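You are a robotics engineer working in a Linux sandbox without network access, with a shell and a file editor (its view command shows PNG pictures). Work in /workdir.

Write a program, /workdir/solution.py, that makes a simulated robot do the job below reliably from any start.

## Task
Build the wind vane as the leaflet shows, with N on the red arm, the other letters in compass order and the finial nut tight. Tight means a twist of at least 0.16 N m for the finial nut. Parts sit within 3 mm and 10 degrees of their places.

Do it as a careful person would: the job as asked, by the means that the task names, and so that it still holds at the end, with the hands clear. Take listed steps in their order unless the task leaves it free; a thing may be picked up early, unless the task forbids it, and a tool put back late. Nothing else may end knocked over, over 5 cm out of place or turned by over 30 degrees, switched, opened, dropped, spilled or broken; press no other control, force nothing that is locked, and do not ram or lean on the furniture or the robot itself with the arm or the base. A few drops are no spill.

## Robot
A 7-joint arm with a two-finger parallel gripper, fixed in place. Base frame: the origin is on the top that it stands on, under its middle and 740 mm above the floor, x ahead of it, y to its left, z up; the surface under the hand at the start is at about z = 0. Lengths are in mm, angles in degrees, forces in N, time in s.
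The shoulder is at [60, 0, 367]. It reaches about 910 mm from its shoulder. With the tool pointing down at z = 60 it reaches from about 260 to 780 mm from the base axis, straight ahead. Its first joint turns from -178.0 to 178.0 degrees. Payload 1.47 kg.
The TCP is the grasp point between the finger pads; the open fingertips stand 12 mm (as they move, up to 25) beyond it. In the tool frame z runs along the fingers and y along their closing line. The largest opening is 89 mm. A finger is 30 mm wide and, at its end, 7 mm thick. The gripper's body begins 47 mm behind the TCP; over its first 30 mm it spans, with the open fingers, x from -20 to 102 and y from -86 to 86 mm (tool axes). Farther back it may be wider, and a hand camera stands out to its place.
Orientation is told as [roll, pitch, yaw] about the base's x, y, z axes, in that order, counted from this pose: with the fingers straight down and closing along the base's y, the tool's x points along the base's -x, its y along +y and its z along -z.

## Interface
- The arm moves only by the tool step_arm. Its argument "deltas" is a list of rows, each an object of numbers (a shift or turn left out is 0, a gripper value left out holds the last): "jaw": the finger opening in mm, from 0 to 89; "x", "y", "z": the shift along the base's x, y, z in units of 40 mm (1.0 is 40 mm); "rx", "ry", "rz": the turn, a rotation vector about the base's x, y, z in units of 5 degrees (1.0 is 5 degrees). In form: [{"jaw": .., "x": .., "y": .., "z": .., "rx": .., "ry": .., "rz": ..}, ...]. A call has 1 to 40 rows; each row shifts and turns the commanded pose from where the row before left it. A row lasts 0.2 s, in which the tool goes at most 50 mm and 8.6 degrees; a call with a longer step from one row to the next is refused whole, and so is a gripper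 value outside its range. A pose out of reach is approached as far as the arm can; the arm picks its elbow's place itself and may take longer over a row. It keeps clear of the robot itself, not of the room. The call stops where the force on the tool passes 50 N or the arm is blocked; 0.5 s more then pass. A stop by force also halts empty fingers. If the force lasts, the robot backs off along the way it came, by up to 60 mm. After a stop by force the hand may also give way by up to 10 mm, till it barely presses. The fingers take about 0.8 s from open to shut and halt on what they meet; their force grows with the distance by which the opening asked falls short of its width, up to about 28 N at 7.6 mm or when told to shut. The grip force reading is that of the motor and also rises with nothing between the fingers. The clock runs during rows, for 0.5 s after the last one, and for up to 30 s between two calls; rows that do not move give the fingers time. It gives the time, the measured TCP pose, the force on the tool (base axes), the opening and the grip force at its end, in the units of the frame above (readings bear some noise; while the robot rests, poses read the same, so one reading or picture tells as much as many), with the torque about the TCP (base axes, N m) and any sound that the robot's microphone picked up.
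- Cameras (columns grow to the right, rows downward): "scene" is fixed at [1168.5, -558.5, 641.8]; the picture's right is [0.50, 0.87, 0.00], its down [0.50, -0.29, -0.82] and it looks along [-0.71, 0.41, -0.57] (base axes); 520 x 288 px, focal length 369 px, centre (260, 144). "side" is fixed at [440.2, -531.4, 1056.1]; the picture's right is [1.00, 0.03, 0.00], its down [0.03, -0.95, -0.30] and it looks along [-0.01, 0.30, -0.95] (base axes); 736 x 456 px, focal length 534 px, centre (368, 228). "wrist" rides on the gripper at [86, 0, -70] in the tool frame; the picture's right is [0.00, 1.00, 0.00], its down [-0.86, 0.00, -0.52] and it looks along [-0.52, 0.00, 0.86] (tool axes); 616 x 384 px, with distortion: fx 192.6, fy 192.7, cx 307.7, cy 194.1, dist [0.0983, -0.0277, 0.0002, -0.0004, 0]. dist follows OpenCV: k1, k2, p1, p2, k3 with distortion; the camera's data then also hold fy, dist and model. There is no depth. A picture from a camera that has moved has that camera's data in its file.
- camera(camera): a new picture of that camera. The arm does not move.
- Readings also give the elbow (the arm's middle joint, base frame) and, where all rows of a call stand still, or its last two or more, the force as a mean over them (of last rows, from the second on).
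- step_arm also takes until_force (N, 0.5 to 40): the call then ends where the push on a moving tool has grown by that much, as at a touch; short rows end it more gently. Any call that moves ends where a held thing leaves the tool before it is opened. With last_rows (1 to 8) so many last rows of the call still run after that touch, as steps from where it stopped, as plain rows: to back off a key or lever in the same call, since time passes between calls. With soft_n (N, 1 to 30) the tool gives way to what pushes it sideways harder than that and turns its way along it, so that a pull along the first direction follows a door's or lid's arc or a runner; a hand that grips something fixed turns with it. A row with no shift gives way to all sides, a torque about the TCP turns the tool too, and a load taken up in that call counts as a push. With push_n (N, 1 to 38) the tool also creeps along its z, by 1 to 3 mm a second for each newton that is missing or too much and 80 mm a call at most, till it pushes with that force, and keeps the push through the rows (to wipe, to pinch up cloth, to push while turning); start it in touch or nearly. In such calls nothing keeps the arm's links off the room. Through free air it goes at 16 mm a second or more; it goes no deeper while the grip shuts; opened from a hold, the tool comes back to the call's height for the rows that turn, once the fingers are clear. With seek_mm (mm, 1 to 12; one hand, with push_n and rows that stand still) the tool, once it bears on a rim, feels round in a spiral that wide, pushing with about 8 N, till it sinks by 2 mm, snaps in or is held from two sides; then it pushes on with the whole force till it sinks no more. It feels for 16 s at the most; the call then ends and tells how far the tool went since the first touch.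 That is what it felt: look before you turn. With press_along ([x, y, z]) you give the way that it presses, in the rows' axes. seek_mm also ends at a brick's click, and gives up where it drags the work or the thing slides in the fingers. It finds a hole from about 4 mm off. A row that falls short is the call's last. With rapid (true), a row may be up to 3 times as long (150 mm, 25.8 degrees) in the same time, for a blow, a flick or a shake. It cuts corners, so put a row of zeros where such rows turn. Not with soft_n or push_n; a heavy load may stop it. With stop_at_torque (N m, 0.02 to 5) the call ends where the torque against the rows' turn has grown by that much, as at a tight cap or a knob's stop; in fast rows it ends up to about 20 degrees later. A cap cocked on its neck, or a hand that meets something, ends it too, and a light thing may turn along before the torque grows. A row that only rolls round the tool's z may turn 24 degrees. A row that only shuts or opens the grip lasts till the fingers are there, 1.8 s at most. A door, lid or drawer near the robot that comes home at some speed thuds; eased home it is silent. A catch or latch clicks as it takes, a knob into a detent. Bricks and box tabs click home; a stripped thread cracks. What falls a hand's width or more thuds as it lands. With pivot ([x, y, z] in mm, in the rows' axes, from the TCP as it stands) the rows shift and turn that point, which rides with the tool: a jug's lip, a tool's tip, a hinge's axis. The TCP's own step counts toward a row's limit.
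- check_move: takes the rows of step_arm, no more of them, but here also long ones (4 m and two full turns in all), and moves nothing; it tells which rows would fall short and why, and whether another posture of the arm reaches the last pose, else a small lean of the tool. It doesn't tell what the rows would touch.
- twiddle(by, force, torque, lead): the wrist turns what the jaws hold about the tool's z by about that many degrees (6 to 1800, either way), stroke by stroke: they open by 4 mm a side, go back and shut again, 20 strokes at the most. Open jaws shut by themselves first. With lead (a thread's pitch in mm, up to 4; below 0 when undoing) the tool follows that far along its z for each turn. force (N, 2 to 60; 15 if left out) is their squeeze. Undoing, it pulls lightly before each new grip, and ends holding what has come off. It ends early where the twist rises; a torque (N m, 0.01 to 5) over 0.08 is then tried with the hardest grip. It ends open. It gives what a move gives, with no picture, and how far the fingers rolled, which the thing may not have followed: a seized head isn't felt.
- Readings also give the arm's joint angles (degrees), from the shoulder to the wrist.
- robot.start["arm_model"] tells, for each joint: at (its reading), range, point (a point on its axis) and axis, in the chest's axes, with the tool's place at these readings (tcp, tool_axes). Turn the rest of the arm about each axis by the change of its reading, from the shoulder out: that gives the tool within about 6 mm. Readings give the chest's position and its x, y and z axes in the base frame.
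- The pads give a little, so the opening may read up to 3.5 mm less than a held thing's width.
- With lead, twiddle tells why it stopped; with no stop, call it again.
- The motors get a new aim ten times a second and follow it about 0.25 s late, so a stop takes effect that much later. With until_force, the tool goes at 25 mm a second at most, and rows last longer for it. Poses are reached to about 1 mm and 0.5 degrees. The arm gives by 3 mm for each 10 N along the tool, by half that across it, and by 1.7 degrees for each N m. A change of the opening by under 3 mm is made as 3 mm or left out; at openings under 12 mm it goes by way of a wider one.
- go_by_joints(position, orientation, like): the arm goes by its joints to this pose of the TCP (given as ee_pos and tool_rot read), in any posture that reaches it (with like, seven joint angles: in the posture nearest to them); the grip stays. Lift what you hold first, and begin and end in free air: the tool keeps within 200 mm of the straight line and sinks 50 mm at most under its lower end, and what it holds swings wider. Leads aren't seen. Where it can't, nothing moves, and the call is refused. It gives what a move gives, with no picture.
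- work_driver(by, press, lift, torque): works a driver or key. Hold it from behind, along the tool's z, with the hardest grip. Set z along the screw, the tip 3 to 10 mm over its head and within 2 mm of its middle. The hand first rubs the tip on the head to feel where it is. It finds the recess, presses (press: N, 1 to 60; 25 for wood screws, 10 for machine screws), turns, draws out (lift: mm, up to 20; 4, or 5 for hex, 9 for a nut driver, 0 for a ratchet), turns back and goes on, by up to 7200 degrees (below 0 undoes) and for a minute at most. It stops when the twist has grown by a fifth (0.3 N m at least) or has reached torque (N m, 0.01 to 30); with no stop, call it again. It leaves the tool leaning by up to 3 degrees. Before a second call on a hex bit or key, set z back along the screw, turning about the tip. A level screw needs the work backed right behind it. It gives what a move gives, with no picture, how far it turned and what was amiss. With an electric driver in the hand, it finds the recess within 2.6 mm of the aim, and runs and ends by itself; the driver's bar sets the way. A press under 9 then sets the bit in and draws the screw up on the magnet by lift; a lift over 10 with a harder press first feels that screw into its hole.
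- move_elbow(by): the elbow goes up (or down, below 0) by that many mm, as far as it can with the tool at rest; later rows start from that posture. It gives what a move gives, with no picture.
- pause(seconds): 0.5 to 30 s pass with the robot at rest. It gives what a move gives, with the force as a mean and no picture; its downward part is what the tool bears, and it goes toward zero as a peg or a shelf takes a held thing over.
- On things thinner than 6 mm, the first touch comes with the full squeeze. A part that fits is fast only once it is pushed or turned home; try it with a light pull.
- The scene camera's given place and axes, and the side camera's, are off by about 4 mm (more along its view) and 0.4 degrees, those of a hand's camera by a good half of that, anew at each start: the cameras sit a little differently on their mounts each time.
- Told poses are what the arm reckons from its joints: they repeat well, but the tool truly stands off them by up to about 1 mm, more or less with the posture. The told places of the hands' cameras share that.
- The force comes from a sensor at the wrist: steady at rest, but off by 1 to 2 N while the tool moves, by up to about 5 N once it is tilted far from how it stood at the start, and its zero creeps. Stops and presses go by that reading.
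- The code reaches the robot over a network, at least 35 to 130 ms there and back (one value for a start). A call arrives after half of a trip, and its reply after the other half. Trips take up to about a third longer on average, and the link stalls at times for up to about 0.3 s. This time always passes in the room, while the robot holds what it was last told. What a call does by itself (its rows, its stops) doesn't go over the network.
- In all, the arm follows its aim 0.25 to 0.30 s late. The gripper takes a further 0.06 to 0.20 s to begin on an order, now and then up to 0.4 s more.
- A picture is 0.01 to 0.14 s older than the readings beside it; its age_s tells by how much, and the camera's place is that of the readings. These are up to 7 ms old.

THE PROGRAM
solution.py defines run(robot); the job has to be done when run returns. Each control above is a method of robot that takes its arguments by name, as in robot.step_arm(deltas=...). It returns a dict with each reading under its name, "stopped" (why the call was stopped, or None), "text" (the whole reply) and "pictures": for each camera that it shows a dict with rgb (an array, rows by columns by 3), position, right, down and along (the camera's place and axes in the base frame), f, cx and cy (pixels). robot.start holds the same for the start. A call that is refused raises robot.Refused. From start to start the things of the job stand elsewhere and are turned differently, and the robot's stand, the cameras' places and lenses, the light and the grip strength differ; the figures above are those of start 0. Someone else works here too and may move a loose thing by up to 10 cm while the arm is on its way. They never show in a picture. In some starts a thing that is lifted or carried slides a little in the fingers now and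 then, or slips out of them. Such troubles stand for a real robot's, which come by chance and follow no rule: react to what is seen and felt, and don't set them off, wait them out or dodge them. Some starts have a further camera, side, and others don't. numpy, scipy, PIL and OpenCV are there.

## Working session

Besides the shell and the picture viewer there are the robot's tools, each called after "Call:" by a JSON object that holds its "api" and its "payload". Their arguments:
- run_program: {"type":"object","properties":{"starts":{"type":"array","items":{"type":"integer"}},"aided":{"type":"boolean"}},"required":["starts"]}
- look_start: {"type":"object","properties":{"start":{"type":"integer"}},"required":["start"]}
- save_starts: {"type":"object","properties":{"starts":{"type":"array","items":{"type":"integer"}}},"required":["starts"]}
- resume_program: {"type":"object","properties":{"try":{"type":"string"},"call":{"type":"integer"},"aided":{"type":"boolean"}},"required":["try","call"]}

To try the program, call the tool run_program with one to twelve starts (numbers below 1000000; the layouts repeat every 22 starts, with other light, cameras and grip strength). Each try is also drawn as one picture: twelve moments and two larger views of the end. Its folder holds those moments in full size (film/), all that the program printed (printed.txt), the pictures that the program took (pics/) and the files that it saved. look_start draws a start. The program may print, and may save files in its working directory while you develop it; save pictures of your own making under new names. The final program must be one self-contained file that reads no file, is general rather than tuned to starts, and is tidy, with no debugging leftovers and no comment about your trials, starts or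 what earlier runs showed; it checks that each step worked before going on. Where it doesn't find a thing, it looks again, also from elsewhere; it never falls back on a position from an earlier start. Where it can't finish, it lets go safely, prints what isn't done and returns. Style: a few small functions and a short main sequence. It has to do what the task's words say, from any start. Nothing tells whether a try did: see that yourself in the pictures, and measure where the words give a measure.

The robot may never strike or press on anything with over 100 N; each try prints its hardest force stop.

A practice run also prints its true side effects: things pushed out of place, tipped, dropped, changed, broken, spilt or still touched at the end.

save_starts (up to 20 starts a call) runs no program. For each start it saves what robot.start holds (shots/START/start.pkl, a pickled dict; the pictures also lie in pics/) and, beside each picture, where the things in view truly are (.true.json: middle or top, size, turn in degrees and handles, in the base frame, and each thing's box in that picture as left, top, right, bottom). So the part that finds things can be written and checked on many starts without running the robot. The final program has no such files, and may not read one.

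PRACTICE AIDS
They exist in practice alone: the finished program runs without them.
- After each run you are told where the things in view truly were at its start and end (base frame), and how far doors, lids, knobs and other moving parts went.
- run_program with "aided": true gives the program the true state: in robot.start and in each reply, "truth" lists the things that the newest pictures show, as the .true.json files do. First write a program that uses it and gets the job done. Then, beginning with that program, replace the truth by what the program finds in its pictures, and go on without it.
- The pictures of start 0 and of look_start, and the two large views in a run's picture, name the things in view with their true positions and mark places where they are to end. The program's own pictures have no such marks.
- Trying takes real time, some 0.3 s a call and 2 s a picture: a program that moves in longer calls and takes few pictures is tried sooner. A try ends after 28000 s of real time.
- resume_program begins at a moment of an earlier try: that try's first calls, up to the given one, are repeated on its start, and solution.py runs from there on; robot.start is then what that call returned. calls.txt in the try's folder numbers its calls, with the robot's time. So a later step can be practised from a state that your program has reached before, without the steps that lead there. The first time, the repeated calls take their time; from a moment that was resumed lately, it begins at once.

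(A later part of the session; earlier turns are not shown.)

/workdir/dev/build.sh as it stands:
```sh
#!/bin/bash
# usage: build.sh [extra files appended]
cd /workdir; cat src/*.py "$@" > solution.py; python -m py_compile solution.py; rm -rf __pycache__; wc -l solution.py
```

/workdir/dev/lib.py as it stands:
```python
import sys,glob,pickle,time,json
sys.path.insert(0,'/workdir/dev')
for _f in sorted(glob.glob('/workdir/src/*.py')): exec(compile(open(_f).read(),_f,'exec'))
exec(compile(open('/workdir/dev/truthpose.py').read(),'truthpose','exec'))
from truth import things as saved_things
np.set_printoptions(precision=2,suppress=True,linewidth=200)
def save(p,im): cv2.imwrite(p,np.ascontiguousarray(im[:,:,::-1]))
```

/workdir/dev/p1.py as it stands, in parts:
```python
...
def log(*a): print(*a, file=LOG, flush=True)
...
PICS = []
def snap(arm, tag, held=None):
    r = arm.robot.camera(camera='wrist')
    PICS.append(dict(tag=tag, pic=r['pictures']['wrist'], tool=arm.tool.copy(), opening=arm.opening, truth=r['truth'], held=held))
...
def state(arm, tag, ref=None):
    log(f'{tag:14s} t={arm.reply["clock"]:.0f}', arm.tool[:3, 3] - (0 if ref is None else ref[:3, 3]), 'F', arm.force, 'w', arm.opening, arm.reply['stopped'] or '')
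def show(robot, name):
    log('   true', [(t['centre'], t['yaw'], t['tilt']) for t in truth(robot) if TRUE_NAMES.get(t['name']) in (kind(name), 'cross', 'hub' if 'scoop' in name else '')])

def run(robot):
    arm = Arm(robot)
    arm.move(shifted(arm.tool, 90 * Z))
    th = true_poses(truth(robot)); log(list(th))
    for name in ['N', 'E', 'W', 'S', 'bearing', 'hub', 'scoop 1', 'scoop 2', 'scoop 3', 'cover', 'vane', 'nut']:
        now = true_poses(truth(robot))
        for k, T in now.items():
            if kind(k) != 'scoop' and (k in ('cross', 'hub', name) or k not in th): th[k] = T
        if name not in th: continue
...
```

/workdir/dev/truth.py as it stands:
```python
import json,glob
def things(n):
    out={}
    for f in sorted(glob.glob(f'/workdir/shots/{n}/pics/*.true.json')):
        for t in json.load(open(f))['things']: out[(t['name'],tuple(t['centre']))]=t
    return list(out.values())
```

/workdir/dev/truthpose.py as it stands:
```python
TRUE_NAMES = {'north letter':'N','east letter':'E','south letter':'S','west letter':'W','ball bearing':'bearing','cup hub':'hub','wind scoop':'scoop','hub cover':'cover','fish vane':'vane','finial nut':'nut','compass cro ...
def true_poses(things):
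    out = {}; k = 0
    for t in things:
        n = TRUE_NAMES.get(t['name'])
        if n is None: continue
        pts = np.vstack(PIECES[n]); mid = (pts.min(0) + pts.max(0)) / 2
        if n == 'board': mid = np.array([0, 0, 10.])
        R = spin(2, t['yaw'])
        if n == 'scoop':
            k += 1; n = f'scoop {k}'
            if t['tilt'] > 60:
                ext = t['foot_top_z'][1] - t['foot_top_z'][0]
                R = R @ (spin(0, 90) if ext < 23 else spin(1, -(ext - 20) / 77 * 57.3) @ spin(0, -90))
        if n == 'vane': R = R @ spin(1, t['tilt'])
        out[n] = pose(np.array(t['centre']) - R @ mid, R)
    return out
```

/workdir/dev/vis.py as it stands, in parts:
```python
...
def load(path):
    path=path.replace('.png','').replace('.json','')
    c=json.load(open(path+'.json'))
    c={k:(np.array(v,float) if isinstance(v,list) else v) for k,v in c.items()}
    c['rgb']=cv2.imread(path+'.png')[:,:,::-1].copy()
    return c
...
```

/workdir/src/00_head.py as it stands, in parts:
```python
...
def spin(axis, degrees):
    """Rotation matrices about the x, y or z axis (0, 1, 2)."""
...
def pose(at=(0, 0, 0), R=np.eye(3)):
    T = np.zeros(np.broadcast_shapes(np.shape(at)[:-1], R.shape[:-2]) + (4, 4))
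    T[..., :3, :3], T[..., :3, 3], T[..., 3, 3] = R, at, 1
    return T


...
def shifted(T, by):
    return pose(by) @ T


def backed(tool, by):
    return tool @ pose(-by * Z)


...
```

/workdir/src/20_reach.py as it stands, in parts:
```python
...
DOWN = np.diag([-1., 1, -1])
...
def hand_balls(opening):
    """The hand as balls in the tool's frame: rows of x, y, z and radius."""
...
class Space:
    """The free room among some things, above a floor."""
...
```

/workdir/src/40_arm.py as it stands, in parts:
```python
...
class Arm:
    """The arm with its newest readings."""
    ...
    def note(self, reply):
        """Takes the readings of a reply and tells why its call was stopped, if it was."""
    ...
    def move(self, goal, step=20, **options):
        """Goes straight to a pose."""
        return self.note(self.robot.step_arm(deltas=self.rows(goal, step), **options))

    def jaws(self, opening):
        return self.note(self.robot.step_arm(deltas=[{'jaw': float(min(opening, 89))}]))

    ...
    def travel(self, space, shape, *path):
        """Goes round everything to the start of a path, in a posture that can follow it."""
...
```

Call:
{"api": "run_program", "payload": {"starts": [5,7,12,20], "aided": true}}

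```text
start 5: the program ran to its end; ended at 371 s after 302 calls; force stops 0; side effects: none; picture: runs/011_start5/film.png
truly, at the start (base frame, mm): north letter middle [25.0, -222.0, 27.0], turned -62.0 degrees; east letter middle [83.0, -278.0, 27.0], turned 91.0 degrees; south letter middle [120.0, -173.0, 27.0], turned 109.0 degrees; west letter middle [95.0, -327.0, 27.0], turned -10.0 degrees; ball bearing middle [261.0, -62.0, 5.0], turned 100.0 degrees; cup hub middle [113.0, -393.0, 11.0], turned 10.0 degrees; wind scoop middle [660.0, -101.0, 9.0], turned -60.0 degrees; wind scoop middle [592.0, -268.0, 21.0], turned 80.0 degrees; wind scoop middle [632.0, -396.0, 9.0], turned -44.0 degrees; hub cover middle [752.0, -44.0, 15.0], turned 125.0 degrees; fish vane middle [320.0, -379.0, 32.0], turned -175.0 degrees; finial nut middle [509.0, -295.0, 14.0], turned -148.0 degrees; vane rest middle [356.0, -381.0, 12.0], turned -3.0 degrees; compass cross middle [350.0, -215.0, 73.0], turned 0.0 degrees
truly, at the end (base frame, mm): north letter middle [397.0, -107.0, 41.0], turned -4.0 degrees; east letter middle [495.0, -218.0, 41.0], turned -4.0 degrees; south letter middle [383.0, -317.0, 41.0], turned -4.0 degrees; west letter middle [285.0, -205.0, 41.0], turned -4.0 degrees; ball bearing middle [392.0, -212.0, 146.0], turned -15.0 degrees; cup hub middle [179.0, -76.0, 11.0], turned 48.0 degrees; wind scoop middle [217.0, -108.0, 24.0], turned -42.0 degrees; wind scoop middle [188.0, -28.0, 24.0], turned 78.0 degrees; wind scoop middle [632.0, -396.0, 9.0], turned -44.0 degrees; hub cover middle [684.0, -129.0, 16.0], turned -117.0 degrees; fish vane middle [324.0, -220.0, 34.0], turned 24.0 degrees; finial nut middle [509.0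, -295.0, 14.0], turned -148.0 degrees; compass cross middle [390.0, -212.0, 73.0], turned -4.0 degrees; vane rest middle [356.0, -381.0, 12.0], turned -3.0 degrees; cup board middle [614.0, -277.0, 10.0], turned -5.0 degrees; leaflet middle [373.0, 140.0, 133.0], turned -2.0 degrees

start 7: the program crashed; ended at 42 s after 45 calls; force stops 0; side effects: wv e is still touched; picture: runs/011_start7/film.png
truly, at the start (base frame, mm): north letter middle [255.0, 147.0, 27.0], turned -179.0 degrees; east letter middle [376.0, 298.0, 27.0], turned -79.0 degrees; south letter middle [452.0, -27.0, 27.0], turned -43.0 degrees; west letter middle [404.0, -86.0, 27.0], turned -59.0 degrees; ball bearing middle [316.0, 101.0, 5.0], turned 65.0 degrees; cup hub middle [291.0, -44.0, 11.0], turned 121.0 degrees; wind scoop middle [598.0, 444.0, 9.0], turned 59.0 degrees; wind scoop middle [655.0, 388.0, 14.0], turned 61.0 degrees; wind scoop middle [695.0, 138.0, 9.0], turned 129.0 degrees; hub cover middle [541.0, 601.0, 15.0], turned -54.0 degrees; fish vane middle [585.0, 52.0, 32.0], turned 45.0 degrees; finial nut middle [550.0, 464.0, 14.0], turned -75.0 degrees; leaflet middle [232.0, 400.0, 133.0], turned 37.0 degrees; compass cross middle [470.0, 166.0, 73.0], turned 45.0 degrees; cup board middle [656.0, 302.0, 10.0], turned 40.0 degrees
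truly, at the end (base frame, mm): north letter middle [396.0, 241.0, 41.0], turned 45.0 degrees; east letter middle [568.0, 335.0, 80.0], turned -44.0 degrees; south letter middle [452.0, -27.0, 27.0], turned -43.0 degrees; west letter middle [404.0, -86.0, 27.0], turned -59.0 degrees; ball bearing middle [316.0, 101.0, 5.0], turned 65.0 degrees; cup hub middle [291.0, -44.0, 11.0], turned 121.0 degrees; wind scoop middle [598.0, 444.0, 9.0], turned 59.0 degrees; wind scoop middle [655.0, 388.0, 14.0], turned 61.0 degrees; wind scoop middle [695.0, 138.0, 9.0], turned 129.0 degrees; hub cover middle [541.0, 601.0, 15.0], turned -54.0 degrees; fish vane middle [585.0, 52.0, 32.0], turned 45.0 degrees; finial nut middle [550.0, 464.0, 14.0], turned -75.0 degrees; cup board middle [656.0, 302.0, 10.0], turned 40.0 degrees; compass cross middle [470.0, 166.0, 73.0], turned 45.0 degrees; vane rest middle [584.0, 52.0, 12.0], turned 45.0 degrees; leaflet middle [232.0, 400.0, 133.0], turned 37.0 degrees
Traceback (most recent call last):
  File "solution.py", line 592, in run
    arm.travel(sp, np.vstack([hand_balls(p.hold.width), load_balls(name, held)]), *path)
    ~~~~~~~~~~^^^^^^^^^^^^^^^^^^^^^^^^^^^^^^^^^^^^^^^^^^^^^^^^^^^^^^^^^^^^^^^^^^^^^^^^^^
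  File "solution.py", line 528, in travel
    stop = self.hop(q)
  File "solution.py", line 519, in hop
    return self.note(self.robot.go_by_joints(position=goal[:3, 3].tolist(), orientation=angles.tolist(),
                     ~~~~~~~~~~~~~~~~~~~~~~~^^^^^^^^^^^^^^^^^^^^^^^^^^^^^^^^^^^^^^^^^^^^^^^^^^^^^^^^^^^^
Refused: it found no way there; nothing moved

start 12: the program crashed; ended at 189 s after 163 calls; force stops 0; side effects: wv hub is still touched; picture: runs/011_start12/film.png
truly, at the start (base frame, mm): north letter middle [753.0, -241.0, 27.0], turned -87.0 degrees; east letter middle [492.0, 80.0, 27.0], turned 176.0 degrees; south letter middle [743.0, -135.0, 27.0], turned -66.0 degrees; west letter middle [751.0, -86.0, 27.0], turned -22.0 degrees; ball bearing middle [619.0, -313.0, 5.0], turned 109.0 degrees; cup hub middle [876.0, -157.0, 11.0], turned 147.0 degrees; wind scoop middle [200.0, -231.0, 9.0], turned -43.0 degrees; wind scoop middle [366.0, -93.0, 9.0], turned 90.0 degrees; wind scoop middle [305.0, -72.0, 21.0], turned -83.0 degrees; hub cover middle [222.0, -393.0, 15.0], turned 132.0 degrees; fish vane middle [778.0, 52.0, 20.0], turned 8.0 degrees; finial nut middle [377.0, 10.0, 14.0], turned 68.0 degrees; vane rest middle [550.0, 35.0, 12.0], turned 180.0 degrees; compass cross middle [550.0, -135.0, 73.0], turned -180.0 degrees; cup board middle [295.0, -128.0, 10.0], turned -179.0 degrees
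truly, at the end (base frame, mm): north letter middle [550.0, -244.0, 41.0], turned -180.0 degrees; east letter middle [445.0, -140.0, 41.0], turned -179.0 degrees; south letter middle [549.0, -34.0, 41.0], turned -179.0 degrees; west letter middle [654.0, -139.0, 41.0], turned -180.0 degrees; ball bearing middle [550.0, -140.0, 144.0], turned 150.0 degrees; cup hub middle [864.0, -156.0, 24.0], turned 132.0 degrees; wind scoop middle [200.0, -231.0, 9.0], turned -43.0 degrees; wind scoop middle [366.0, -93.0, 9.0], turned 90.0 degrees; wind scoop middle [305.0, -72.0, 21.0], turned -83.0 degrees; hub cover middle [222.0, -393.0, 15.0], turned 132.0 degrees; fish vane middle [778.0, 52.0, 20.0], turned 8.0 degrees; finial nut middle [377.0, 10.0, 14.0], turned 68.0 degrees; compass cross middle [550.0, -139.0, 73.0], turned -180.0 degrees; vane rest middle [550.0, 35.0, 12.0], turned 180.0 degrees; leaflet middle [573.0, -466.0, 133.0], turned 174.0 degrees; tape measure middle [1070.0, -520.0, 33.0], turned -168.0 degrees
Traceback (most recent call last):
  File "solution.py", line 592, in run
    arm.travel(sp, np.vstack([hand_balls(p.hold.width), load_balls(name, held)]), *path)
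    ~~~~~~~~~~^^^^^^^^^^^^^^^^^^^^^^^^^^^^^^^^^^^^^^^^^^^^^^^^^^^^^^^^^^^^^^^^^^^^^^^^^^
  File "solution.py", line 528, in travel
    stop = self.hop(q)
  File "solution.py", line 519, in hop
    return self.note(self.robot.go_by_joints(position=goal[:3, 3].tolist(), orientation=angles.tolist(),
                     ~~~~~~~~~~~~~~~~~~~~~~~^^^^^^^^^^^^^^^^^^^^^^^^^^^^^^^^^^^^^^^^^^^^^^^^^^^^^^^^^^^^
Refused: it found no way there; nothing moved

start 20: the program crashed; ended at 2 s after 5 calls; force stops 0; side effects: none; picture: runs/011_start20/film.png
truly, at the start (base frame, mm): north letter middle [634.0, -97.0, 27.0], turned -166.0 degrees; east letter middle [624.0, 44.0, 27.0], turned -6.0 degrees; south letter middle [774.0, -52.0, 27.0], turned -157.0 degrees; west letter middle [863.0, -119.0, 27.0], turned -25.0 degrees; ball bearing middle [652.0, 2.0, 5.0], turned 167.0 degrees; cup hub middle [673.0, -189.0, 11.0], turned 6.0 degrees; wind scoop middle [261.0, 41.0, 9.0], turned -173.0 degrees; wind scoop middle [278.0, -284.0, 9.0], turned -3.0 degrees; wind scoop middle [253.0, 16.0, 9.0], turned -2.0 degrees; hub cover middle [37.0, -313.0, 15.0], turned 74.0 degrees; fish vane middle [472.0, 35.0, 32.0], turned 179.0 degrees; finial nut middle [174.0, -235.0, 14.0], turned 74.0 degrees; leaflet middle [531.0, -456.0, 133.0], turned 177.0 degrees; cup board middle [227.0, -102.0, 10.0], turned -178.0 degrees; compass cross middle [450.0, -135.0, 73.0], turned -180.0 degrees
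truly, at the end (base frame, mm): north letter middle [634.0, -97.0, 27.0], turned -166.0 degrees; east letter middle [624.0, 44.0, 27.0], turned -6.0 degrees; south letter middle [774.0, -52.0, 27.0], turned -157.0 degrees; west letter middle [863.0, -119.0, 27.0], turned -25.0 degrees; ball bearing middle [652.0, 2.0, 5.0], turned 167.0 degrees; cup hub middle [673.0, -189.0, 11.0], turned 6.0 degrees; wind scoop middle [261.0, 41.0, 9.0], turned -173.0 degrees; wind scoop middle [278.0, -284.0, 9.0], turned -3.0 degrees; wind scoop middle [253.0, 16.0, 9.0], turned -2.0 degrees; hub cover middle [37.0, -313.0, 15.0], turned 74.0 degrees; fish vane middle [472.0, 35.0, 32.0], turned 179.0 degrees; finial nut middle [174.0, -235.0, 14.0], turned 74.0 degrees; leaflet middle [531.0, -456.0, 133.0], turned 177.0 degrees
Traceback (most recent call last):
  File "solution.py", line 579, in run
    pl, ex = seats(th, name)
             ~~~~~^^^^^^^^^^
  File "solution.py", line 467, in seats
    cross = things['cross']
            ~~~~~~^^^^^^^^^
KeyError: 'cross'
```

```bash
cd /workdir; cat runs/011_start5/log.txt | cut -c1-330 | head -150
```

```text
['N', 'E', 'S', 'W', 'bearing', 'hub', 'scoop 1', 'scoop 2', 'scoop 3', 'cover', 'vane', 'nut', 'rest', 'cross']
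===== N 5.5 0 0
hover          t=10 [ 0.1   0.6  -0.52] F [ 0.1 -0.1  0. ] w 17.3 
down           t=12 [ 0.2  -0.3   0.48] F [-0.1 -0.1  0.1] w 17.3 
shut           t=14 [0.4  0.   0.58] F [-0.1  0.   0. ] w 4.9 
lift           t=15 [-0.1   0.3  44.88] F [ 0.2  0.2 -0.2] w 4.9 
above          t=22 [ 1.21  0.32 19.67] F [ 0.   0.  -0.1] w 4.9 
   true [([350.0, -110.0, 61.0], 0.0, 0), ([350.0, -215.0, 73.0], 0.0, 0)]
near           t=23 [ 0.01 -0.38 14.07] F [ 0.   0.5 -0.3] w 4.9 
touch          t=25 [0.11 0.12 0.07] F [0.3 0.  0.6] w 4.9 stopped in row 5: the force on the tool changed by as much as was asked; the commanded pose now lies on the row's line, as far along as the tool got
pause          t=26 [0.11 0.12 0.07] F [0.3 0.  0.3] w 4.9 
push           t=27 [ 0.11 -0.08  0.07] F [ 0.1 -0.2  0.6] w 4.9 stopped in row 5: the force on the tool changed by as much as was asked; the commanded pose now lies on the row's line, as far along as the tool got
zero rows      t=28 [ 0.11 -0.08  0.07] F [-0.1 -0.2  0.4] w 4.9 
open           t=30 [ 0.11 -0.08 -0.03] F [ 0.  -0.1 -0.1] w 18.0 
back           t=32 [-0.29 -0.08 44.67] F [ 0.1 -0.3 -0.2] w 18.0 
   true [([350.0, -110.0, 41.0], 0.0, 0), ([350.0, -215.0, 73.0], 0.0, 0)]
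===== E 5.5 0 0
hover          t=40 [-0.2   0.3   0.38] F [ 0.2  0.  -0.1] w 18.0 
down           t=42 [-0.3   0.4  -0.62] F [ 0.  -0.2 -0.5] w 18.0 
shut           t=43 [-0.3   0.2  -0.52] F [ 0.1 -0.4 -0.6] w 4.9 
lift           t=45 [ 0.3   0.1  44.98] F [ 0.1 -0.3 -0.5] w 4.9 
above          t=51 [-0.01 -0.04 20.67] F [ 0.  -0.4 -0.3] w 4.9 
   true [([455.0, -215.0, 62.0], 0.0, 0), ([350.0, -215.0, 73.0], 0.0, 0)]
near           t=52 [ 0.29  0.06 14.07] F [ 0.  -0.2 -0.2] w 4.9 
touch          t=54 [-0.11 -0.14 -0.03] F [ 0.3 -0.2  0.8] w 4.9 stopped in row 5: the force on the tool changed by as much as was asked; the commanded pose now lies on the row's line, as far along as the tool got
pause          t=55 [-0.11 -0.14 -0.03] F [ 0.2 -0.2  0.4] w 4.9 
push           t=57 [-0.11 -0.14 -0.03] F [0.1 0.1 0.8] w 4.9 stopped in row 6: the force on the tool changed by as much as was asked; the commanded pose now lies on the row's line, as far along as the tool got
zero rows      t=58 [-0.11 -0.24 -0.03] F [ 0.1 -0.1  0.5] w 4.9 
open           t=59 [-0.01 -0.24 -0.13] F [0.3 0.  0.4] w 18.0 
back           t=62 [-0.61 -0.04 44.57] F [ 0.1 -0.3 -0.2] w 18.0 
   true [([455.0, -215.0, 41.0], 0.0, 0), ([350.0, -215.0, 73.0], 0.0, 0)]
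===== W 5.5 0 0
hover          t=72 [-0.    0.1  -0.22] F [ 0.3 -0.1  0. ] w 18.0 
down           t=74 [0.3  0.6  0.28] F [ 0.4 -0.1  0.3] w 18.0 
shut           t=76 [-0.6   0.   -0.12] F [0.1 0.  0.4] w 4.9 
lift           t=77 [ 0.4   0.5  44.58] F [ 0.2  0.  -0.3] w 4.9 
above          t=81 [-0.51  1.   19.87] F [ 0.1 -0.4 -0.4] w 4.9 
   true [([244.0, -214.0, 61.0], 0.0, 0), ([350.0, -215.0, 73.0], 0.0, 0)]
near           t=82 [ 0.59 -0.1  13.97] F [ 0.2 -0.3  0.1] w 4.9 
touch          t=84 [ 0.39 -0.4  -0.13] F [-0.5 -0.2  0.8] w 4.9 stopped in row 4: the force on the tool changed by as much as was asked; the commanded pose now lies on the row's line, as far along as the tool got
pause          t=85 [ 0.49 -0.5  -0.13] F [-0.4 -0.1  0.7] w 4.9 
push           t=86 [ 0.49 -0.6  -0.13] F [ 0.1 -0.1  0.6] w 4.9 stopped in row 5: the force on the tool changed by as much as was asked; the commanded pose now lies on the row's line, as far along as the tool got
zero rows      t=88 [ 0.49 -0.6  -0.13] F [ 0.1 -0.2  0.3] w 4.9 
open           t=89 [ 0.49 -0.6  -0.13] F [ 0.1 -0.2  0. ] w 18.0 
back           t=91 [ 0.09 -0.4  45.17] F [ 0.  -0.3  0.4] w 18.0 
   true [([245.0, -216.0, 41.0], 0.0, 0), ([350.0, -215.0, 73.0], 0.0, 0)]
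===== S 5.5 10 10
hover          t=95 [-0.07 -0.1  -0.06] F [ 0.  -0.3  0.5] w 18.0 
down           t=98 [-0.12 -0.09 -0.64] F [ 0.2 -0.3  0.4] w 18.0 
shut           t=99 [-0.02  0.01  0.46] F [ 0.2 -0.3  0.2] w 4.9 
lift           t=101 [ 0.28 -0.29 44.26] F [ 0.2 -0.3  0.3] w 5.2 
above          t=106 [ 0.1   0.32 19.96] F [ 0.2  0.  -0.3] w 5.2 
   true [([350.0, -320.0, 60.0], 1.0, 0), ([350.0, -215.0, 73.0], 0.0, 0), ([349.0, -320.0, 60.0], 1.0, 0)]
near           t=107 [-0.1  -0.48 13.56] F [ 0.5 -0.6  0.1] w 5.2 
touch          t=109 [ 0.1  -0.58  0.46] F [ 0.7 -0.1  0.4] w 5.2 stopped in row 4: the force on the tool changed by as much as was asked; the commanded pose now lies on the row's line, as far along as the tool got
pause          t=110 [ 0.1  -0.58  0.46] F [ 0.5 -0.2 -0.1] w 5.2 
push           t=111 [ 0.1  -0.58  0.46] F [ 0.7 -0.1  0.3] w 5.2 stopped in row 6: the force on the tool changed by as much as was asked; the commanded pose now lies on the row's line, as far along as the tool got
zero rows      t=113 [-0.   -0.38  0.46] F [ 0.7 -0.2 -0.1] w 5.2 
open           t=114 [-0.   -0.38  0.46] F [ 0.7 -0.3 -0.2] w 18.0 
back           t=116 [-7.7   0.22 45.46] F [ 0.6 -0.6 -0.1] w 18.0 
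   true [([350.0, -320.0, 41.0], 0.0, 0), ([350.0, -215.0, 73.0], 0.0, 0)]
===== bearing 26 30 30
hover          t=124 [ 0.18 -0.19 -0.16] F [-0.1 -0.2  1. ] w 38.0 
down           t=126 [-0.31  0.05  0.11] F [ 0.  -0.3  0.8] w 38.0 
shut           t=128 [-0.41 -0.05 -0.09] F [-0.1 -0.4  1. ] w 25.9 
lift           t=129 [ 0.49 -0.45 45.11] F [ 0.1 -0.4  0.6] w 25.9 
above          t=133 [  0.83   1.   107.6 ] F [ 1.   0.  -0.8] w 25.9 
   true [([351.0, -214.0, 161.0], 0.0, 0), ([350.0, -215.0, 73.0], 0.0, 0)]
near           t=134 [  0.53  -0.6  102.  ] F [ 1.2 -0.7 -0.6] w 25.9 
touch          t=136 [ 0.03 -0.6  96.3 ] F [ 1.1 -1.  -3.9] w 25.9 stopped in row 3: the force on the tool changed by as much as was asked; the commanded pose now lies on the row's line, as far along as the tool got
pause          t=137 [ 0.03 -0.6  96.3 ] F [-0.3 -0.8 -4.9] w 25.9 
seek           t=154 [-6.97 -3.3  93.9 ] F [ 0.3 -3.3  9.4] w 25.9 
, -0.08, 7.23]
moment: [-0.03, 0.15, 0.0]
gripper_width: 25.9
gripper_force: 27.5
joint angles: [-9.6, 15.6, -58.8, 151.7, -95.9, -41.0, 36.3]
elbow: [156.0, -62.1, 641.9]
joints allow a turn about the tool's z of: [140.0, -210.0]
the tool went since the first touch: [-7.1, -2.4, -2.2]
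chest position: [-0.1, -0.0, 367.2]
chest axes: [[1.0, 0.0, 0.0001], [0.0, 1.0, -0.0001], [-0.0001, 0.0001, 1.0]]
again          t=155 [-6.77 -3.   93.2 ] F [ 0.7 -0.3 -3.6] w 25.9 stopped in row 2: the force on the tool changed by as much as was asked; the commanded pose now lies on the row's line, as far along as the tool got
push           t=157 [-6.77 -3.   93.2 ] F [ 0.6 -0.3  0. ] w 25.9 stopped in row 5: the force on the tool changed by as much as was asked; the commanded pose now lies on the row's line, as far along as the tool got
zero rows      t=158 [-6.77 -3.   93.2 ] F [ 1.  -0.3 -0.1] w 25.9 
open           t=159 [-6.77 -3.   93.1 ] F [ 0.8 -0.5 -0.2] w 38.0 
back           t=161 [-30.27  -2.8  132.5 ] F [ 0.9 -0.2 -0.3] w 38.0 
   true [([343.0, -218.0, 148.0], 1.0, 6), ([343.0, -218.0, 73.0], 0.0, 0)]
===== hub 54 30 30
hover          t=167 [ 0.09  0.17 -0.06] F [ 0.9  0.  -0.7] w 66.1 
down           t=170 [ 0.83 -0.04 -0.09] F [ 1.  -0.5 -0.4] w 66.1 
shut           t=171 [ 0.63 -0.04  0.11] F [ 0.9 -0.3  0. ] w 54.0 
lift           t=173 [-0.07 -0.44 44.91] F [ 0.8 -0.4 -0.9] w 54.0 
above          t=177 [ 0.76 -0.26 98.3 ] F [-0.4  0.   1. ] w 54.0 
   true [([344.0, -218.0, 167.0], 120.0, 0), ([343.0, -218.0, 73.0], 0.0, 0)]
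near           t=178 [-0.74 -0.56 94.6 ] F [-2.2  0.   9. ] w 54.0 
touch          t=179 [-0.94 -0.66 94.6 ] F [-0.8 -0.4  1.7] w 54.0 stopped in row 2: the force on the tool changed by as much as was asked; the commanded pose now lies on the row's line, as far along as the tool got
pause          t=180 [-0.34  0.34 94.5 ] F [-0.2 -0.4  1.2] w 54.0 
seek           t=197 [-0.34  1.24 93.2 ] F [-1.7 -2.3 10.8] w 54.0 
.47, 9.06]
moment: [-0.14, -0.04, -0.04]
gripper_width: 54.0
gripper_force: 27.7
joint angles: [-26.4, 46.1, -26.0, 92.7, -156.1, -77.2, -2.2]
elbow: [268.0, -128.9, 536.0]
joints allow a turn about the tool's z of: [200.0, -190.0]
the tool went since the first touch: [-0.2, 1.0, -1.1]
chest position: [-0.1, -0.0, 367.2]
chest axes: [[1.0, 0.0, 0.0001], [0.0, 1.0, -0.0001], [-0.0001, 0.0001, 1.0]]
again          t=198 [-0.14  2.34 93.2 ] F [-0.3 -0.4  1.1] w 54.0 stopped in row 2: the force on the tool changed by as much as was asked; the commanded pose now lies on the row's line, as far along as the tool got
push           t=200 [-1.34  2.44 93.4 ] F [-0.7 -0.4  1.6] w 54.0 stopped in row 5: the force on the tool changed by as much as was asked; the commanded pose now lies on the row's line, as far along as the tool got
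zero rows      t=201 [-1.24  2.44 93.4 ] F [-0.5 -0.2  1.3] w 54.0 
open           t=202 [-1.24  2.44 93.4 ] F [-0.3 -0.4  1.3] w 66.1 
back           t=204 [ 10.66 -17.06 132.3 ] F [-0.6 -0.2  1.1] w 66.1 
   true [([342.0, -215.0, 163.0], 121.0, 0), ([343.0, -218.0, 73.0], 0.0, 0)]
===== scoop 1 35.6 20 70
hover          t=214 [ 0.32 -0.86  0.82] F [-0.8 -0.3  0.6] w 48.1 
down           t=218 [-0.5   0.59 -0.32] F [-0.4 -0.2  0.6] w 48.1 
shut           t=219 [-0.4   0.89  0.18] F [-1.3 -0.4  3.1] w 36.0 
lift           t=220 [ 0.3  -0.41 43.58] F [-0.6 -0.1  0.5] w 36.0 
above          t=226 [-0.08  0.38 22.24] F [-0.6  0.2  2.7] w 36.0 
   true [([342.0, -215.0, 163.0], 121.0, 0), ([383.0, -187.0, 200.0], 31.0, 0), ([592.0, -268.0, 21.0], 80.0, 90), ([632.0, -396.0, 9.0], -44.0, 90), ([343.0, -218.0, 73.0], 0.0, 0)]
near           t=227 [ 0.02 -0.52 15.64] F [-0.6  0.   2.9] w 36.0 
touch          t=228 [ 0.62 -0.22 11.14] F [-0.8  0.   2.5] w 36.0 stopped in row 3: the force on the tool changed by as much as was asked; the commanded pose now lies on the row's line, as far along as the tool got
pause          t=229 [ 0.62 -0.42 11.24] F [-0.8  0.1  2.4] w 36.0 
seek           t=239 [ 11.72   0.88 -47.56] F [ 3.   0.  10.1] w 33.1 
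02, 0.2, 8.41]
moment: [-0.4, 0.27, -0.18]
gripper_width: 33.1
gripper_force: 27.7
joint angles: [-49.7, 70.6, 19.8, 58.8, 5.7, 122.3, -147.5]
elbow: [263.0, -211.9, 417.9]
joints allow a turn about the tool's z of: [360.0, -60.0]
the tool went since the first touch: [10.5, 0.6, -46.6]
chest position: [-0.1, -0.0, 367.2]
chest axes: [[1.0, 0.0, 0.0001], [0.0, 1.0, -0.0001], [-0.0001, 0.0001, 1.0]]
push           t=241 [ 10.52  -0.02 -56.86] F [-0.8 -0.1  2.8] w 0.0 stopped in row 6: the held thing left the tool; the commanded pose is now the measured one
zero rows      t=242 [ 10.52  -0.02 -57.06] F [-0.7 -0.1  2.9] w 0.0 
open           t=244 [ 10.52  -0.02 -57.06] F [-0.7  0.   2.8] w 47.5 
back           t=246 [ 30.22 -28.42 -46.46] F [-1.   0.1  2.8] w 47.5 
   true [([177.0, -75.0, 11.0], 46.0, 0), ([214.0, -108.0, 24.0], -44.0, 5), ([592.0, -268.0, 21.0], 80.0, 90), ([632.0, -396.0, 9.0], -44.0, 90), ([343.0, -218.0, 73.0], 0.0, 0)]
===== scoop 2 35.6 19 72
hover          t=256 [-0.09  0.16  0.61] F [ 1.1 -0.3 -0.5] w 47.5 
down           t=258 [-0.23 -0.09 -0.14] F [ 0.7 -0.2 -0.3] w 47.5 
shut           t=260 [-0.03 -0.09  0.06] F [ 1.  -0.2 -0.2] w 33.7 
lift           t=262 [-0.33  0.41 44.66] F [ 0.9 -0.4 -0.4] w 33.7 
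above          t=266 [ 0.86 -0.65 21.99] F [-2.1  0.1  3.4] w 33.7 
   true [([177.0, -75.0, 11.0], 46.0, 0), ([214.0, -108.0, 24.0], -44.0, 5), ([188.0, -27.0, 49.0], 76.0, 0), ([632.0, -396.0, 9.0], -44.0, 90), ([343.0, -218.0, 73.0], 0.0, 0)]
near           t=267 [-0.14 -0.15 16.09] F [-2.1  0.3  3. ] w 33.7 
touch          t=269 [-0.24 -0.05 10.49] F [-1.8  0.   3. ] w 33.1 stopped in row 4: the force on the tool changed by as much as was asked; the commanded pose now lies on the row's line, as far along as the tool got
```

```bash
cd /workdir; grep -v -E "^(hover|down|lift|near|pause|zero)" runs/011_start12/log.txt | cut -c1-250 | tail -42; tail -5 runs/011_start7/calls.txt | cut -c1-400;  tail -4 runs/011_start12/calls.txt | cut -c1-400
```

```text
   true [([445.0, -135.0, 41.0], -180.0, 0), ([550.0, -135.0, 73.0], 180.0, 0)]
===== W 5.5 0 0
shut           t=79 [-0.2   0.4  -1.22] F [0.  0.3 0.1] w 5.3 
above          t=87 [-0.04 -0.07 20.17] F [-0.1  0.2 -0.4] w 5.3 
   true [([654.0, -135.0, 61.0], 180.0, 0), ([550.0, -135.0, 73.0], 180.0, 0)]
touch          t=90 [ 0.76 -0.07  0.67] F [ 0.7  0.  -0.5] w 5.3 stopped in row 4: the force on the tool changed by as much as was asked; the commanded pose now lies on the row's line, as far along as the tool got
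push           t=93 [ 0.96 -0.37 -0.03] F [-1.   0.3  6.3] w 4.8 
open           t=95 [ 0.66 -0.47 -0.13] F [-0.2  0.1  0.2] w 17.9 
back           t=98 [ 0.36 -0.37 40.27] F [-0.1  0.   0.1] w 17.9 
   true [([655.0, -135.0, 41.0], 180.0, 0), ([550.0, -135.0, 73.0], -180.0, 0)]
===== S 5.5 0 0
shut           t=110 [ 0.5  -0.5  -0.01] F [ 0.1 -0.2  1.5] w 5.3 
above          t=117 [ 0.16  0.3  19.46] F [-0.3  0.4 -0.2] w 5.3 
   true [([549.0, -30.0, 60.0], -179.0, 0), ([550.0, -135.0, 73.0], -180.0, 0)]
touch          t=121 [0.76 0.1  0.46] F [0.2 0.2 0.3] w 5.3 stopped in row 5: the force on the tool changed by as much as was asked; the commanded pose now lies on the row's line, as far along as the tool got
push           t=124 [ 0.66 -0.3   0.46] F [0.4 0.1 0.7] w 5.3 stopped in row 6: the force on the tool changed by as much as was asked; the commanded pose now lies on the row's line, as far along as the tool got
open           t=126 [ 0.76 -0.1   0.46] F [-0.3  0.  -0.2] w 17.9 
back           t=128 [-0.24 -0.4  45.26] F [-0.3  0.3 -0.1] w 17.9 
   true [([550.0, -30.0, 41.0], -180.0, 0), ([550.0, -135.0, 73.0], -180.0, 0)]
===== bearing 26 30 30
shut           t=142 [ 0.41  0.75 -0.49] F [-0.1 -0.6  1.8] w 26.0 
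above          t=147 [  0.42  -0.74 108.6 ] F [-0.3  0.  -0.7] w 26.0 
   true [([550.0, -135.0, 162.0], 150.0, 0), ([550.0, -135.0, 73.0], -180.0, 0)]
touch          t=150 [ 0.82 -0.34 96.  ] F [ 0.4 -0.1 -0.9] w 26.0 stopped in row 3: the force on the tool changed by as much as was asked; the commanded pose now lies on the row's line, as far along as the tool got
seek           t=168 [ 0.12 -4.14 92.7 ] F [-0.8  2.9 10.9] w 25.3 
.74, 0.33, 7.48]
moment: [0.06, -0.03, 0.02]
gripper_width: 25.3
gripper_force: 28.0
joint angles: [-48.2, 40.8, 30.8, 92.6, 0.4, 74.0, -138.8]
elbow: [231.0, -149.9, 559.1]
joints allow a turn about the tool's z of: [340.0, -70.0]
the tool went since the first touch: [-1.0, -4.1, -3.3]
chest position: [-0.1, 0.0, 367.1]
chest axes: [[1.0, 0.0, 0.0002], [0.0, 1.0, -0.0001], [-0.0002, 0.0001, 1.0]]
again          t=170 [ 0.32 -4.24 91.4 ] F [ 2.  -0.7 -4.8] w 25.3 stopped in row 2: the force on the tool changed by as much as was asked; the commanded pose now lies on the row's line, as far along as the tool got
push           t=172 [ 0.42 -4.24 91.4 ] F [-0.6 -0.1 -0.3] w 25.3 stopped in row 6: the force on the tool changed by as much as was asked; the commanded pose now lies on the row's line, as far along as the tool got
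open           t=174 [ 0.32 -4.24 91.3 ] F [-0.2  0.  -0.2] w 38.4 
back           t=177 [ 10.22 -25.04 129.6 ] F [-0.3  0.2 -0.1] w 38.4 
   true [([551.0, -140.0, 145.0], 161.0, 1), ([550.0, -139.0, 73.0], -180.0, 0)]
===== hub 54 50 50
shut           t=187 [ 6.18 -1.86 16.29] F [-0.5  0.1 -0.1] w 14.5 
40 36.6 s camera
41 37.8 s step_arm
42 39.4 s step_arm
43 39.4 s camera
44 41.5 s go_by_joints
159 185.3 s camera
160 186.8 s step_arm
161 188.1 s step_arm
162 188.2 s camera
```

```bash
cd /workdir
cat > /tmp/s.py <<'EOF'
exec(open('/workdir/dev/lib.py').read())
ims=[]
for r in ('011_start5','011_start12'):
    P=pickle.load(open(f'runs/{r}/pics.pkl','rb'))
    ims.append(np.hstack([cv2.resize(p['pic']['rgb'][130:310,230:390],None,fx=3,fy=3,interpolation=cv2.INTER_CUBIC) for p in P if p['tag'] in('bearing hover','bearing above','bearing near','bearing done')]))
save('dev/m.png',np.vstack(ims))
EOF
python /tmp/s.py; grep -n "" runs/011_start12/calls.txt | sed -n 120,150p | tr '\n' ';'
```

```text
120:120 128.7 s camera;121:121 128.8 s camera;122:122 128.9 s camera;123:123 131.1 s step_arm;124:124 133.5 s go_by_joints;125:125 135.5 s go_by_joints;126:126 137.3 s go_by_joints;127:127 137.3 s camera;128:128 139.8 s step_arm;129:129 139.9 s camera;130:130 141.9 s step_arm;131:131 143.6 s step_arm;132:132 143.6 s camera;133:133 144.9 s go_by_joints;134:134 146.4 s go_by_joints;135:135 147.2 s step_arm;136:136 147.3 s camera;137:137 147.3 s camera;138:138 147.4 s camera;139:139 148.8 s step_arm;140:140 148.8 s camera;141:141 150.1 s step_arm;142:142 151.2 s pause;143:143 168.4 s step_arm;144:144 169.5 s step_arm;145:145 171.5 s step_arm;146:146 172.7 s step_arm;147:147 174.1 s step_arm;148:148 176.6 s step_arm;149:149 176.6 s camera;150:150 176.7 s camera;
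```

View /workdir/dev/m.png

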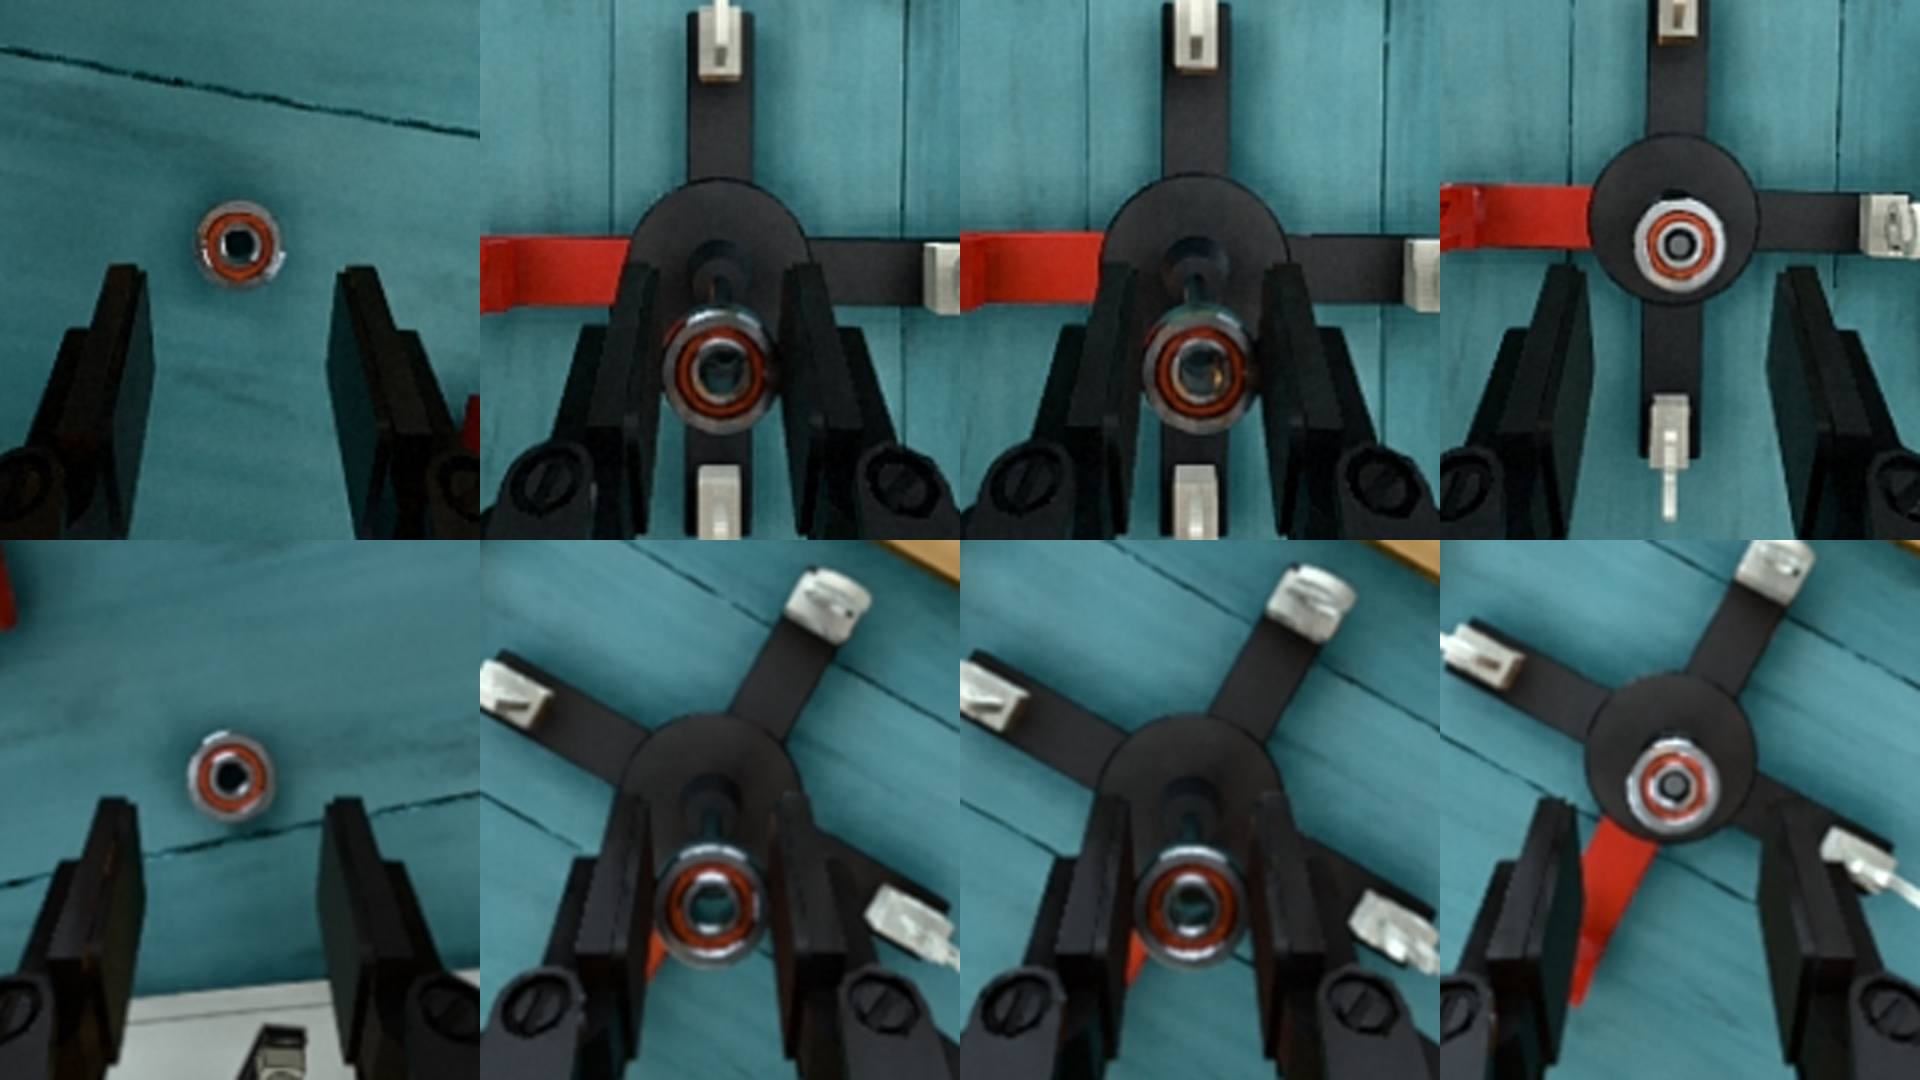

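```bash
cd /workdir; python - <<'EOF'
s=open('dev/p1.py').read()
open('dev/pcommon.py','w').write(s[:s.index('def run(robot)')])
EOF
cat > dev/p2.py <<'EOF'
def run(robot):
    arm = Arm(robot) if 'ee_pos' in robot.start else None
    ref = arm.tool.copy()
    for k in range(45):
        d = 1.0 if k < 25 else 5
        arm.note(robot.step_arm(deltas=[{'z': -d / 40}])); state(arm, 'step', ref)
        if k % 10 == 9: show(robot, 'bearing')
        if arm.force[2] > 38: break
    show(robot, 'bearing')
EOF
dev/build.sh dev/truthpose.py dev/pcommon.py dev/p2.py
```

```text
575 solution.py
```

Call:
{"api": "resume_program", "payload": {"try": "runs/011_start12", "call": 139, "aided": true}}

```text
start 12: the program ran to its end; ended at 183 s after 51 calls; force stops 0; side effects: wv cross is still touched; wv bearing is still touched; picture: runs/012_start12/film.png
truly, at the start (base frame, mm): north letter middle [753.0, -241.0, 27.0], turned -87.0 degrees; east letter middle [492.0, 80.0, 27.0], turned 176.0 degrees; south letter middle [743.0, -135.0, 27.0], turned -66.0 degrees; west letter middle [751.0, -86.0, 27.0], turned -22.0 degrees; ball bearing middle [619.0, -313.0, 5.0], turned 109.0 degrees; cup hub middle [876.0, -157.0, 11.0], turned 147.0 degrees; wind scoop middle [200.0, -231.0, 9.0], turned -43.0 degrees; wind scoop middle [366.0, -93.0, 9.0], turned 90.0 degrees; wind scoop middle [305.0, -72.0, 21.0], turned -83.0 degrees; hub cover middle [222.0, -393.0, 15.0], turned 132.0 degrees; fish vane middle [778.0, 52.0, 20.0], turned 8.0 degrees; finial nut middle [377.0, 10.0, 14.0], turned 68.0 degrees; vane rest middle [550.0, 35.0, 12.0], turned 180.0 degrees; compass cross middle [550.0, -135.0, 73.0], turned -180.0 degrees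; cup board middle [295.0, -128.0, 10.0], turned -179.0 degrees
truly, at the end (base frame, mm): north letter middle [550.0, -239.0, 41.0], turned 180.0 degrees; east letter middle [446.0, -135.0, 41.0], turned -180.0 degrees; south letter middle [550.0, -30.0, 41.0], turned -180.0 degrees; west letter middle [655.0, -135.0, 41.0], turned 180.0 degrees; ball bearing middle [550.0, -135.0, 139.0], turned 165.0 degrees; cup hub middle [876.0, -157.0, 11.0], turned 147.0 degrees; wind scoop middle [200.0, -231.0, 9.0], turned -43.0 degrees; wind scoop middle [366.0, -93.0, 9.0], turned 90.0 degrees; wind scoop middle [305.0, -72.0, 21.0], turned -83.0 degrees; hub cover middle [222.0, -393.0, 15.0], turned 132.0 degrees; fish vane middle [778.0, 52.0, 20.0], turned 8.0 degrees; finial nut middle [377.0, 10.0, 14.0], turned 68.0 degrees; compass cross middle [550.0, -135.0, 73.0], turned 180.0 degrees; vane rest middle [550.0, 35.0, 12.0], turned 180.0 degrees; cup board middle [295.0, -128.0, 10.0], turned -179.0 degrees; leaflet middle [573.0, -466.0, 133.0], turned 174.0 degrees
```

```bash
cd /workdir; cat $(ls -d runs/* | tail -1)/log.txt | cut -c1-150
```

```text
step           t=150 [-0.1 -0.1 -1.2] F [-0.2 -0.1 -0.4] w 26.0 
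step           t=150 [-0.1  0.1 -2.5] F [-0.3 -0.1 -0.3] w 26.0 
step           t=151 [-0.1  0.1 -2.4] F [-0.3  0.  -0.3] w 26.0 
step           t=152 [ 0.  -0.1 -3.4] F [ 0.   0.  -0.6] w 26.0 
step           t=153 [-0.1 -0.3 -4.5] F [-0.3  0.  -0.1] w 26.0 
step           t=154 [ 0.  -0.3 -4.5] F [-1.3  0.1  2.2] w 26.0 
step           t=154 [ 0.1 -0.4 -4.8] F [-1.8  0.3  4.1] w 26.0 
step           t=155 [ 0.4 -0.4 -5.3] F [-2.7  0.4  5.9] w 26.0 
step           t=156 [ 0.5 -0.4 -5.4] F [-3.3  0.5  7. ] w 26.0 
step           t=157 [ 0.5 -0.4 -5.7] F [-4.5  0.6  9. ] w 26.0 
   true [([551.0, -135.0, 149.0], 155.0, 0), ([550.0, -135.0, 73.0], -180.0, 0)]
step           t=158 [ 0.4 -0.4 -6.1] F [-5.4  0.9 10.8] w 26.0 
step           t=159 [ 0.4 -0.4 -6.4] F [-6.4  1.2 13.4] w 26.0 
step           t=160 [ 0.4 -0.4 -6.5] F [-6.7  1.2 14.1] w 26.0 
step           t=160 [ 0.7 -0.5 -7. ] F [-7.5  1.2 15.4] w 25.5 
step           t=161 [ 0.5 -0.5 -7.9] F [-7.7  1.3 16.3] w 25.5 
step           t=162 [ 0.6 -0.5 -8.6] F [-6.9  0.5 16.3] w 25.5 
step           t=163 [ 0.8 -0.6 -9.3] F [-7.1  0.5 16.8] w 25.5 
step           t=164 [  0.8  -0.7 -10.1] F [-6.6  0.3 16. ] w 25.5 
step           t=164 [  0.9  -0.7 -10.6] F [-7.6  0.3 17.3] w 25.5 
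step           t=165 [  0.6  -0.8 -11. ] F [-8.3  0.2 19.2] w 25.5 
   true [([551.0, -135.0, 147.0], 161.0, 3), ([550.0, -135.0, 73.0], -180.0, 0)]
step           t=166 [  0.9  -1.  -12.7] F [-8.3  0.2 19.1] w 25.5 
step           t=167 [  0.9  -0.8 -13.2] F [-8.5  0.2 19.2] w 25.5 
step           t=168 [  0.8  -1.1 -13.8] F [-8.8  0.4 19.3] w 25.5 
step           t=169 [  1.   -0.8 -15.6] F [-8.7  0.5 19.1] w 25.5 
step           t=169 [  1.   -0.8 -16. ] F [-8.7  0.4 19.4] w 25.5 
step           t=170 [  0.9  -1.3 -20.8] F [-9.5  0.3 19.8] w 25.3 
step           t=171 [  1.3  -2.  -26.4] F [-7.4 -1.2 18.3] w 24.8 
step           t=172 [  1.3  -2.  -26.4] F [-10.3   0.1  27.7] w 24.8 
step           t=173 [  1.8  -2.5 -35.7] F [-5.1 -1.5 17.4] w 24.8 
step           t=174 [  1.8  -2.5 -36.1] F [-10.6  -0.9  28.7] w 24.8 
   true [([551.0, -135.0, 139.0], 164.0, 0), ([550.0, -135.0, 73.0], -180.0, 0)]
step           t=174 [  2.1  -3.  -45.5] F [-4.5 -2.4 18.2] w 24.4 
step           t=175 [  2.3  -3.  -46. ] F [-10.5  -0.9  29. ] w 24.4 
step           t=176 [  1.9  -2.6 -56.2] F [-4.5 -2.1 16.4] w 26.0 
step           t=177 [  0.6  -1.1 -68.4] F [ 0.4 -0.7  3.7] w 15.2 
step           t=178 [  0.6  -1.1 -68.4] F [-6.3 -0.2 14.4] w 15.2 
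step           t=178 [  0.8  -1.1 -68.9] F [-11.6   0.4  24.8] w 15.2 
step           t=179 [  1.3  -1.9 -71.6] F [-13.3  -0.1  29.4] w 14.7 
step           t=180 [  2.3  -4.3 -80.8] F [-4.2 -3.5 18.3] w 8.1 
step           t=181 [  2.7  -4.6 -84.2] F [-6.8 -3.5 22. ] w 8.1 
step           t=182 [  2.6  -4.8 -85. ] F [-9.4 -2.7 29.8] w 8.1 
   true [([550.0, -135.0, 139.0], 165.0, 5), ([550.0, -135.0, 73.0], 180.0, 0)]
step           t=183 [  2.6  -4.9 -85.3] F [-14.8  -1.9  40.5] w 8.1 
   true [([550.0, -135.0, 139.0], 165.0, 6), ([550.0, -135.0, 73.0], 180.0, 0)]
```

```bash
cd /workdir; cat > dev/p2.py <<'EOF'
def run(robot):
    arm = Arm(robot)
    ref = arm.tool.copy()
    arm.note(robot.step_arm(deltas=[{'x': -0.7 / 40, 'y': 0.3 / 40}])); state(arm, 'side', ref); show(robot, 'bearing')
    arm.move(shifted(arm.tool, -8 * Z), 1, until_force=1); state(arm, 'touch', ref); show(robot, 'bearing')
    arm.jaws(38)
    for k in range(3):
        arm.note(robot.pause(seconds=2)); show(robot, 'bearing')
    arm.move(backed(arm.tool, 50))
    T = pose((550 - 95, -135, 150), spin(2, 180) @ spin(1, 0) @ DOWN)
    arm.jaws(89)
    out = []
    arm.move(pose((550, -135, 230), arm.tool[:3, :3]))
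    for tilt, d in ((-35, 15), (-50, 30)):
        R = spin(2, 0) @ spin(1, tilt) @ DOWN
        T = pose(np.array([550, -135, 175]) + R[:, 0] * -d, R)
        arm.travel(Space({'cross': pose((550, -135, 0))}), hand_balls(89), shifted(T, 40 * Z), T); arm.move(T, until_force=3); snap(arm, 'mast')
    pickle.dump(PICS, open('pics.pkl', 'wb'))
EOF
dev/build.sh dev/truthpose.py dev/pcommon.py dev/p2.py
```

```text
584 solution.py
```

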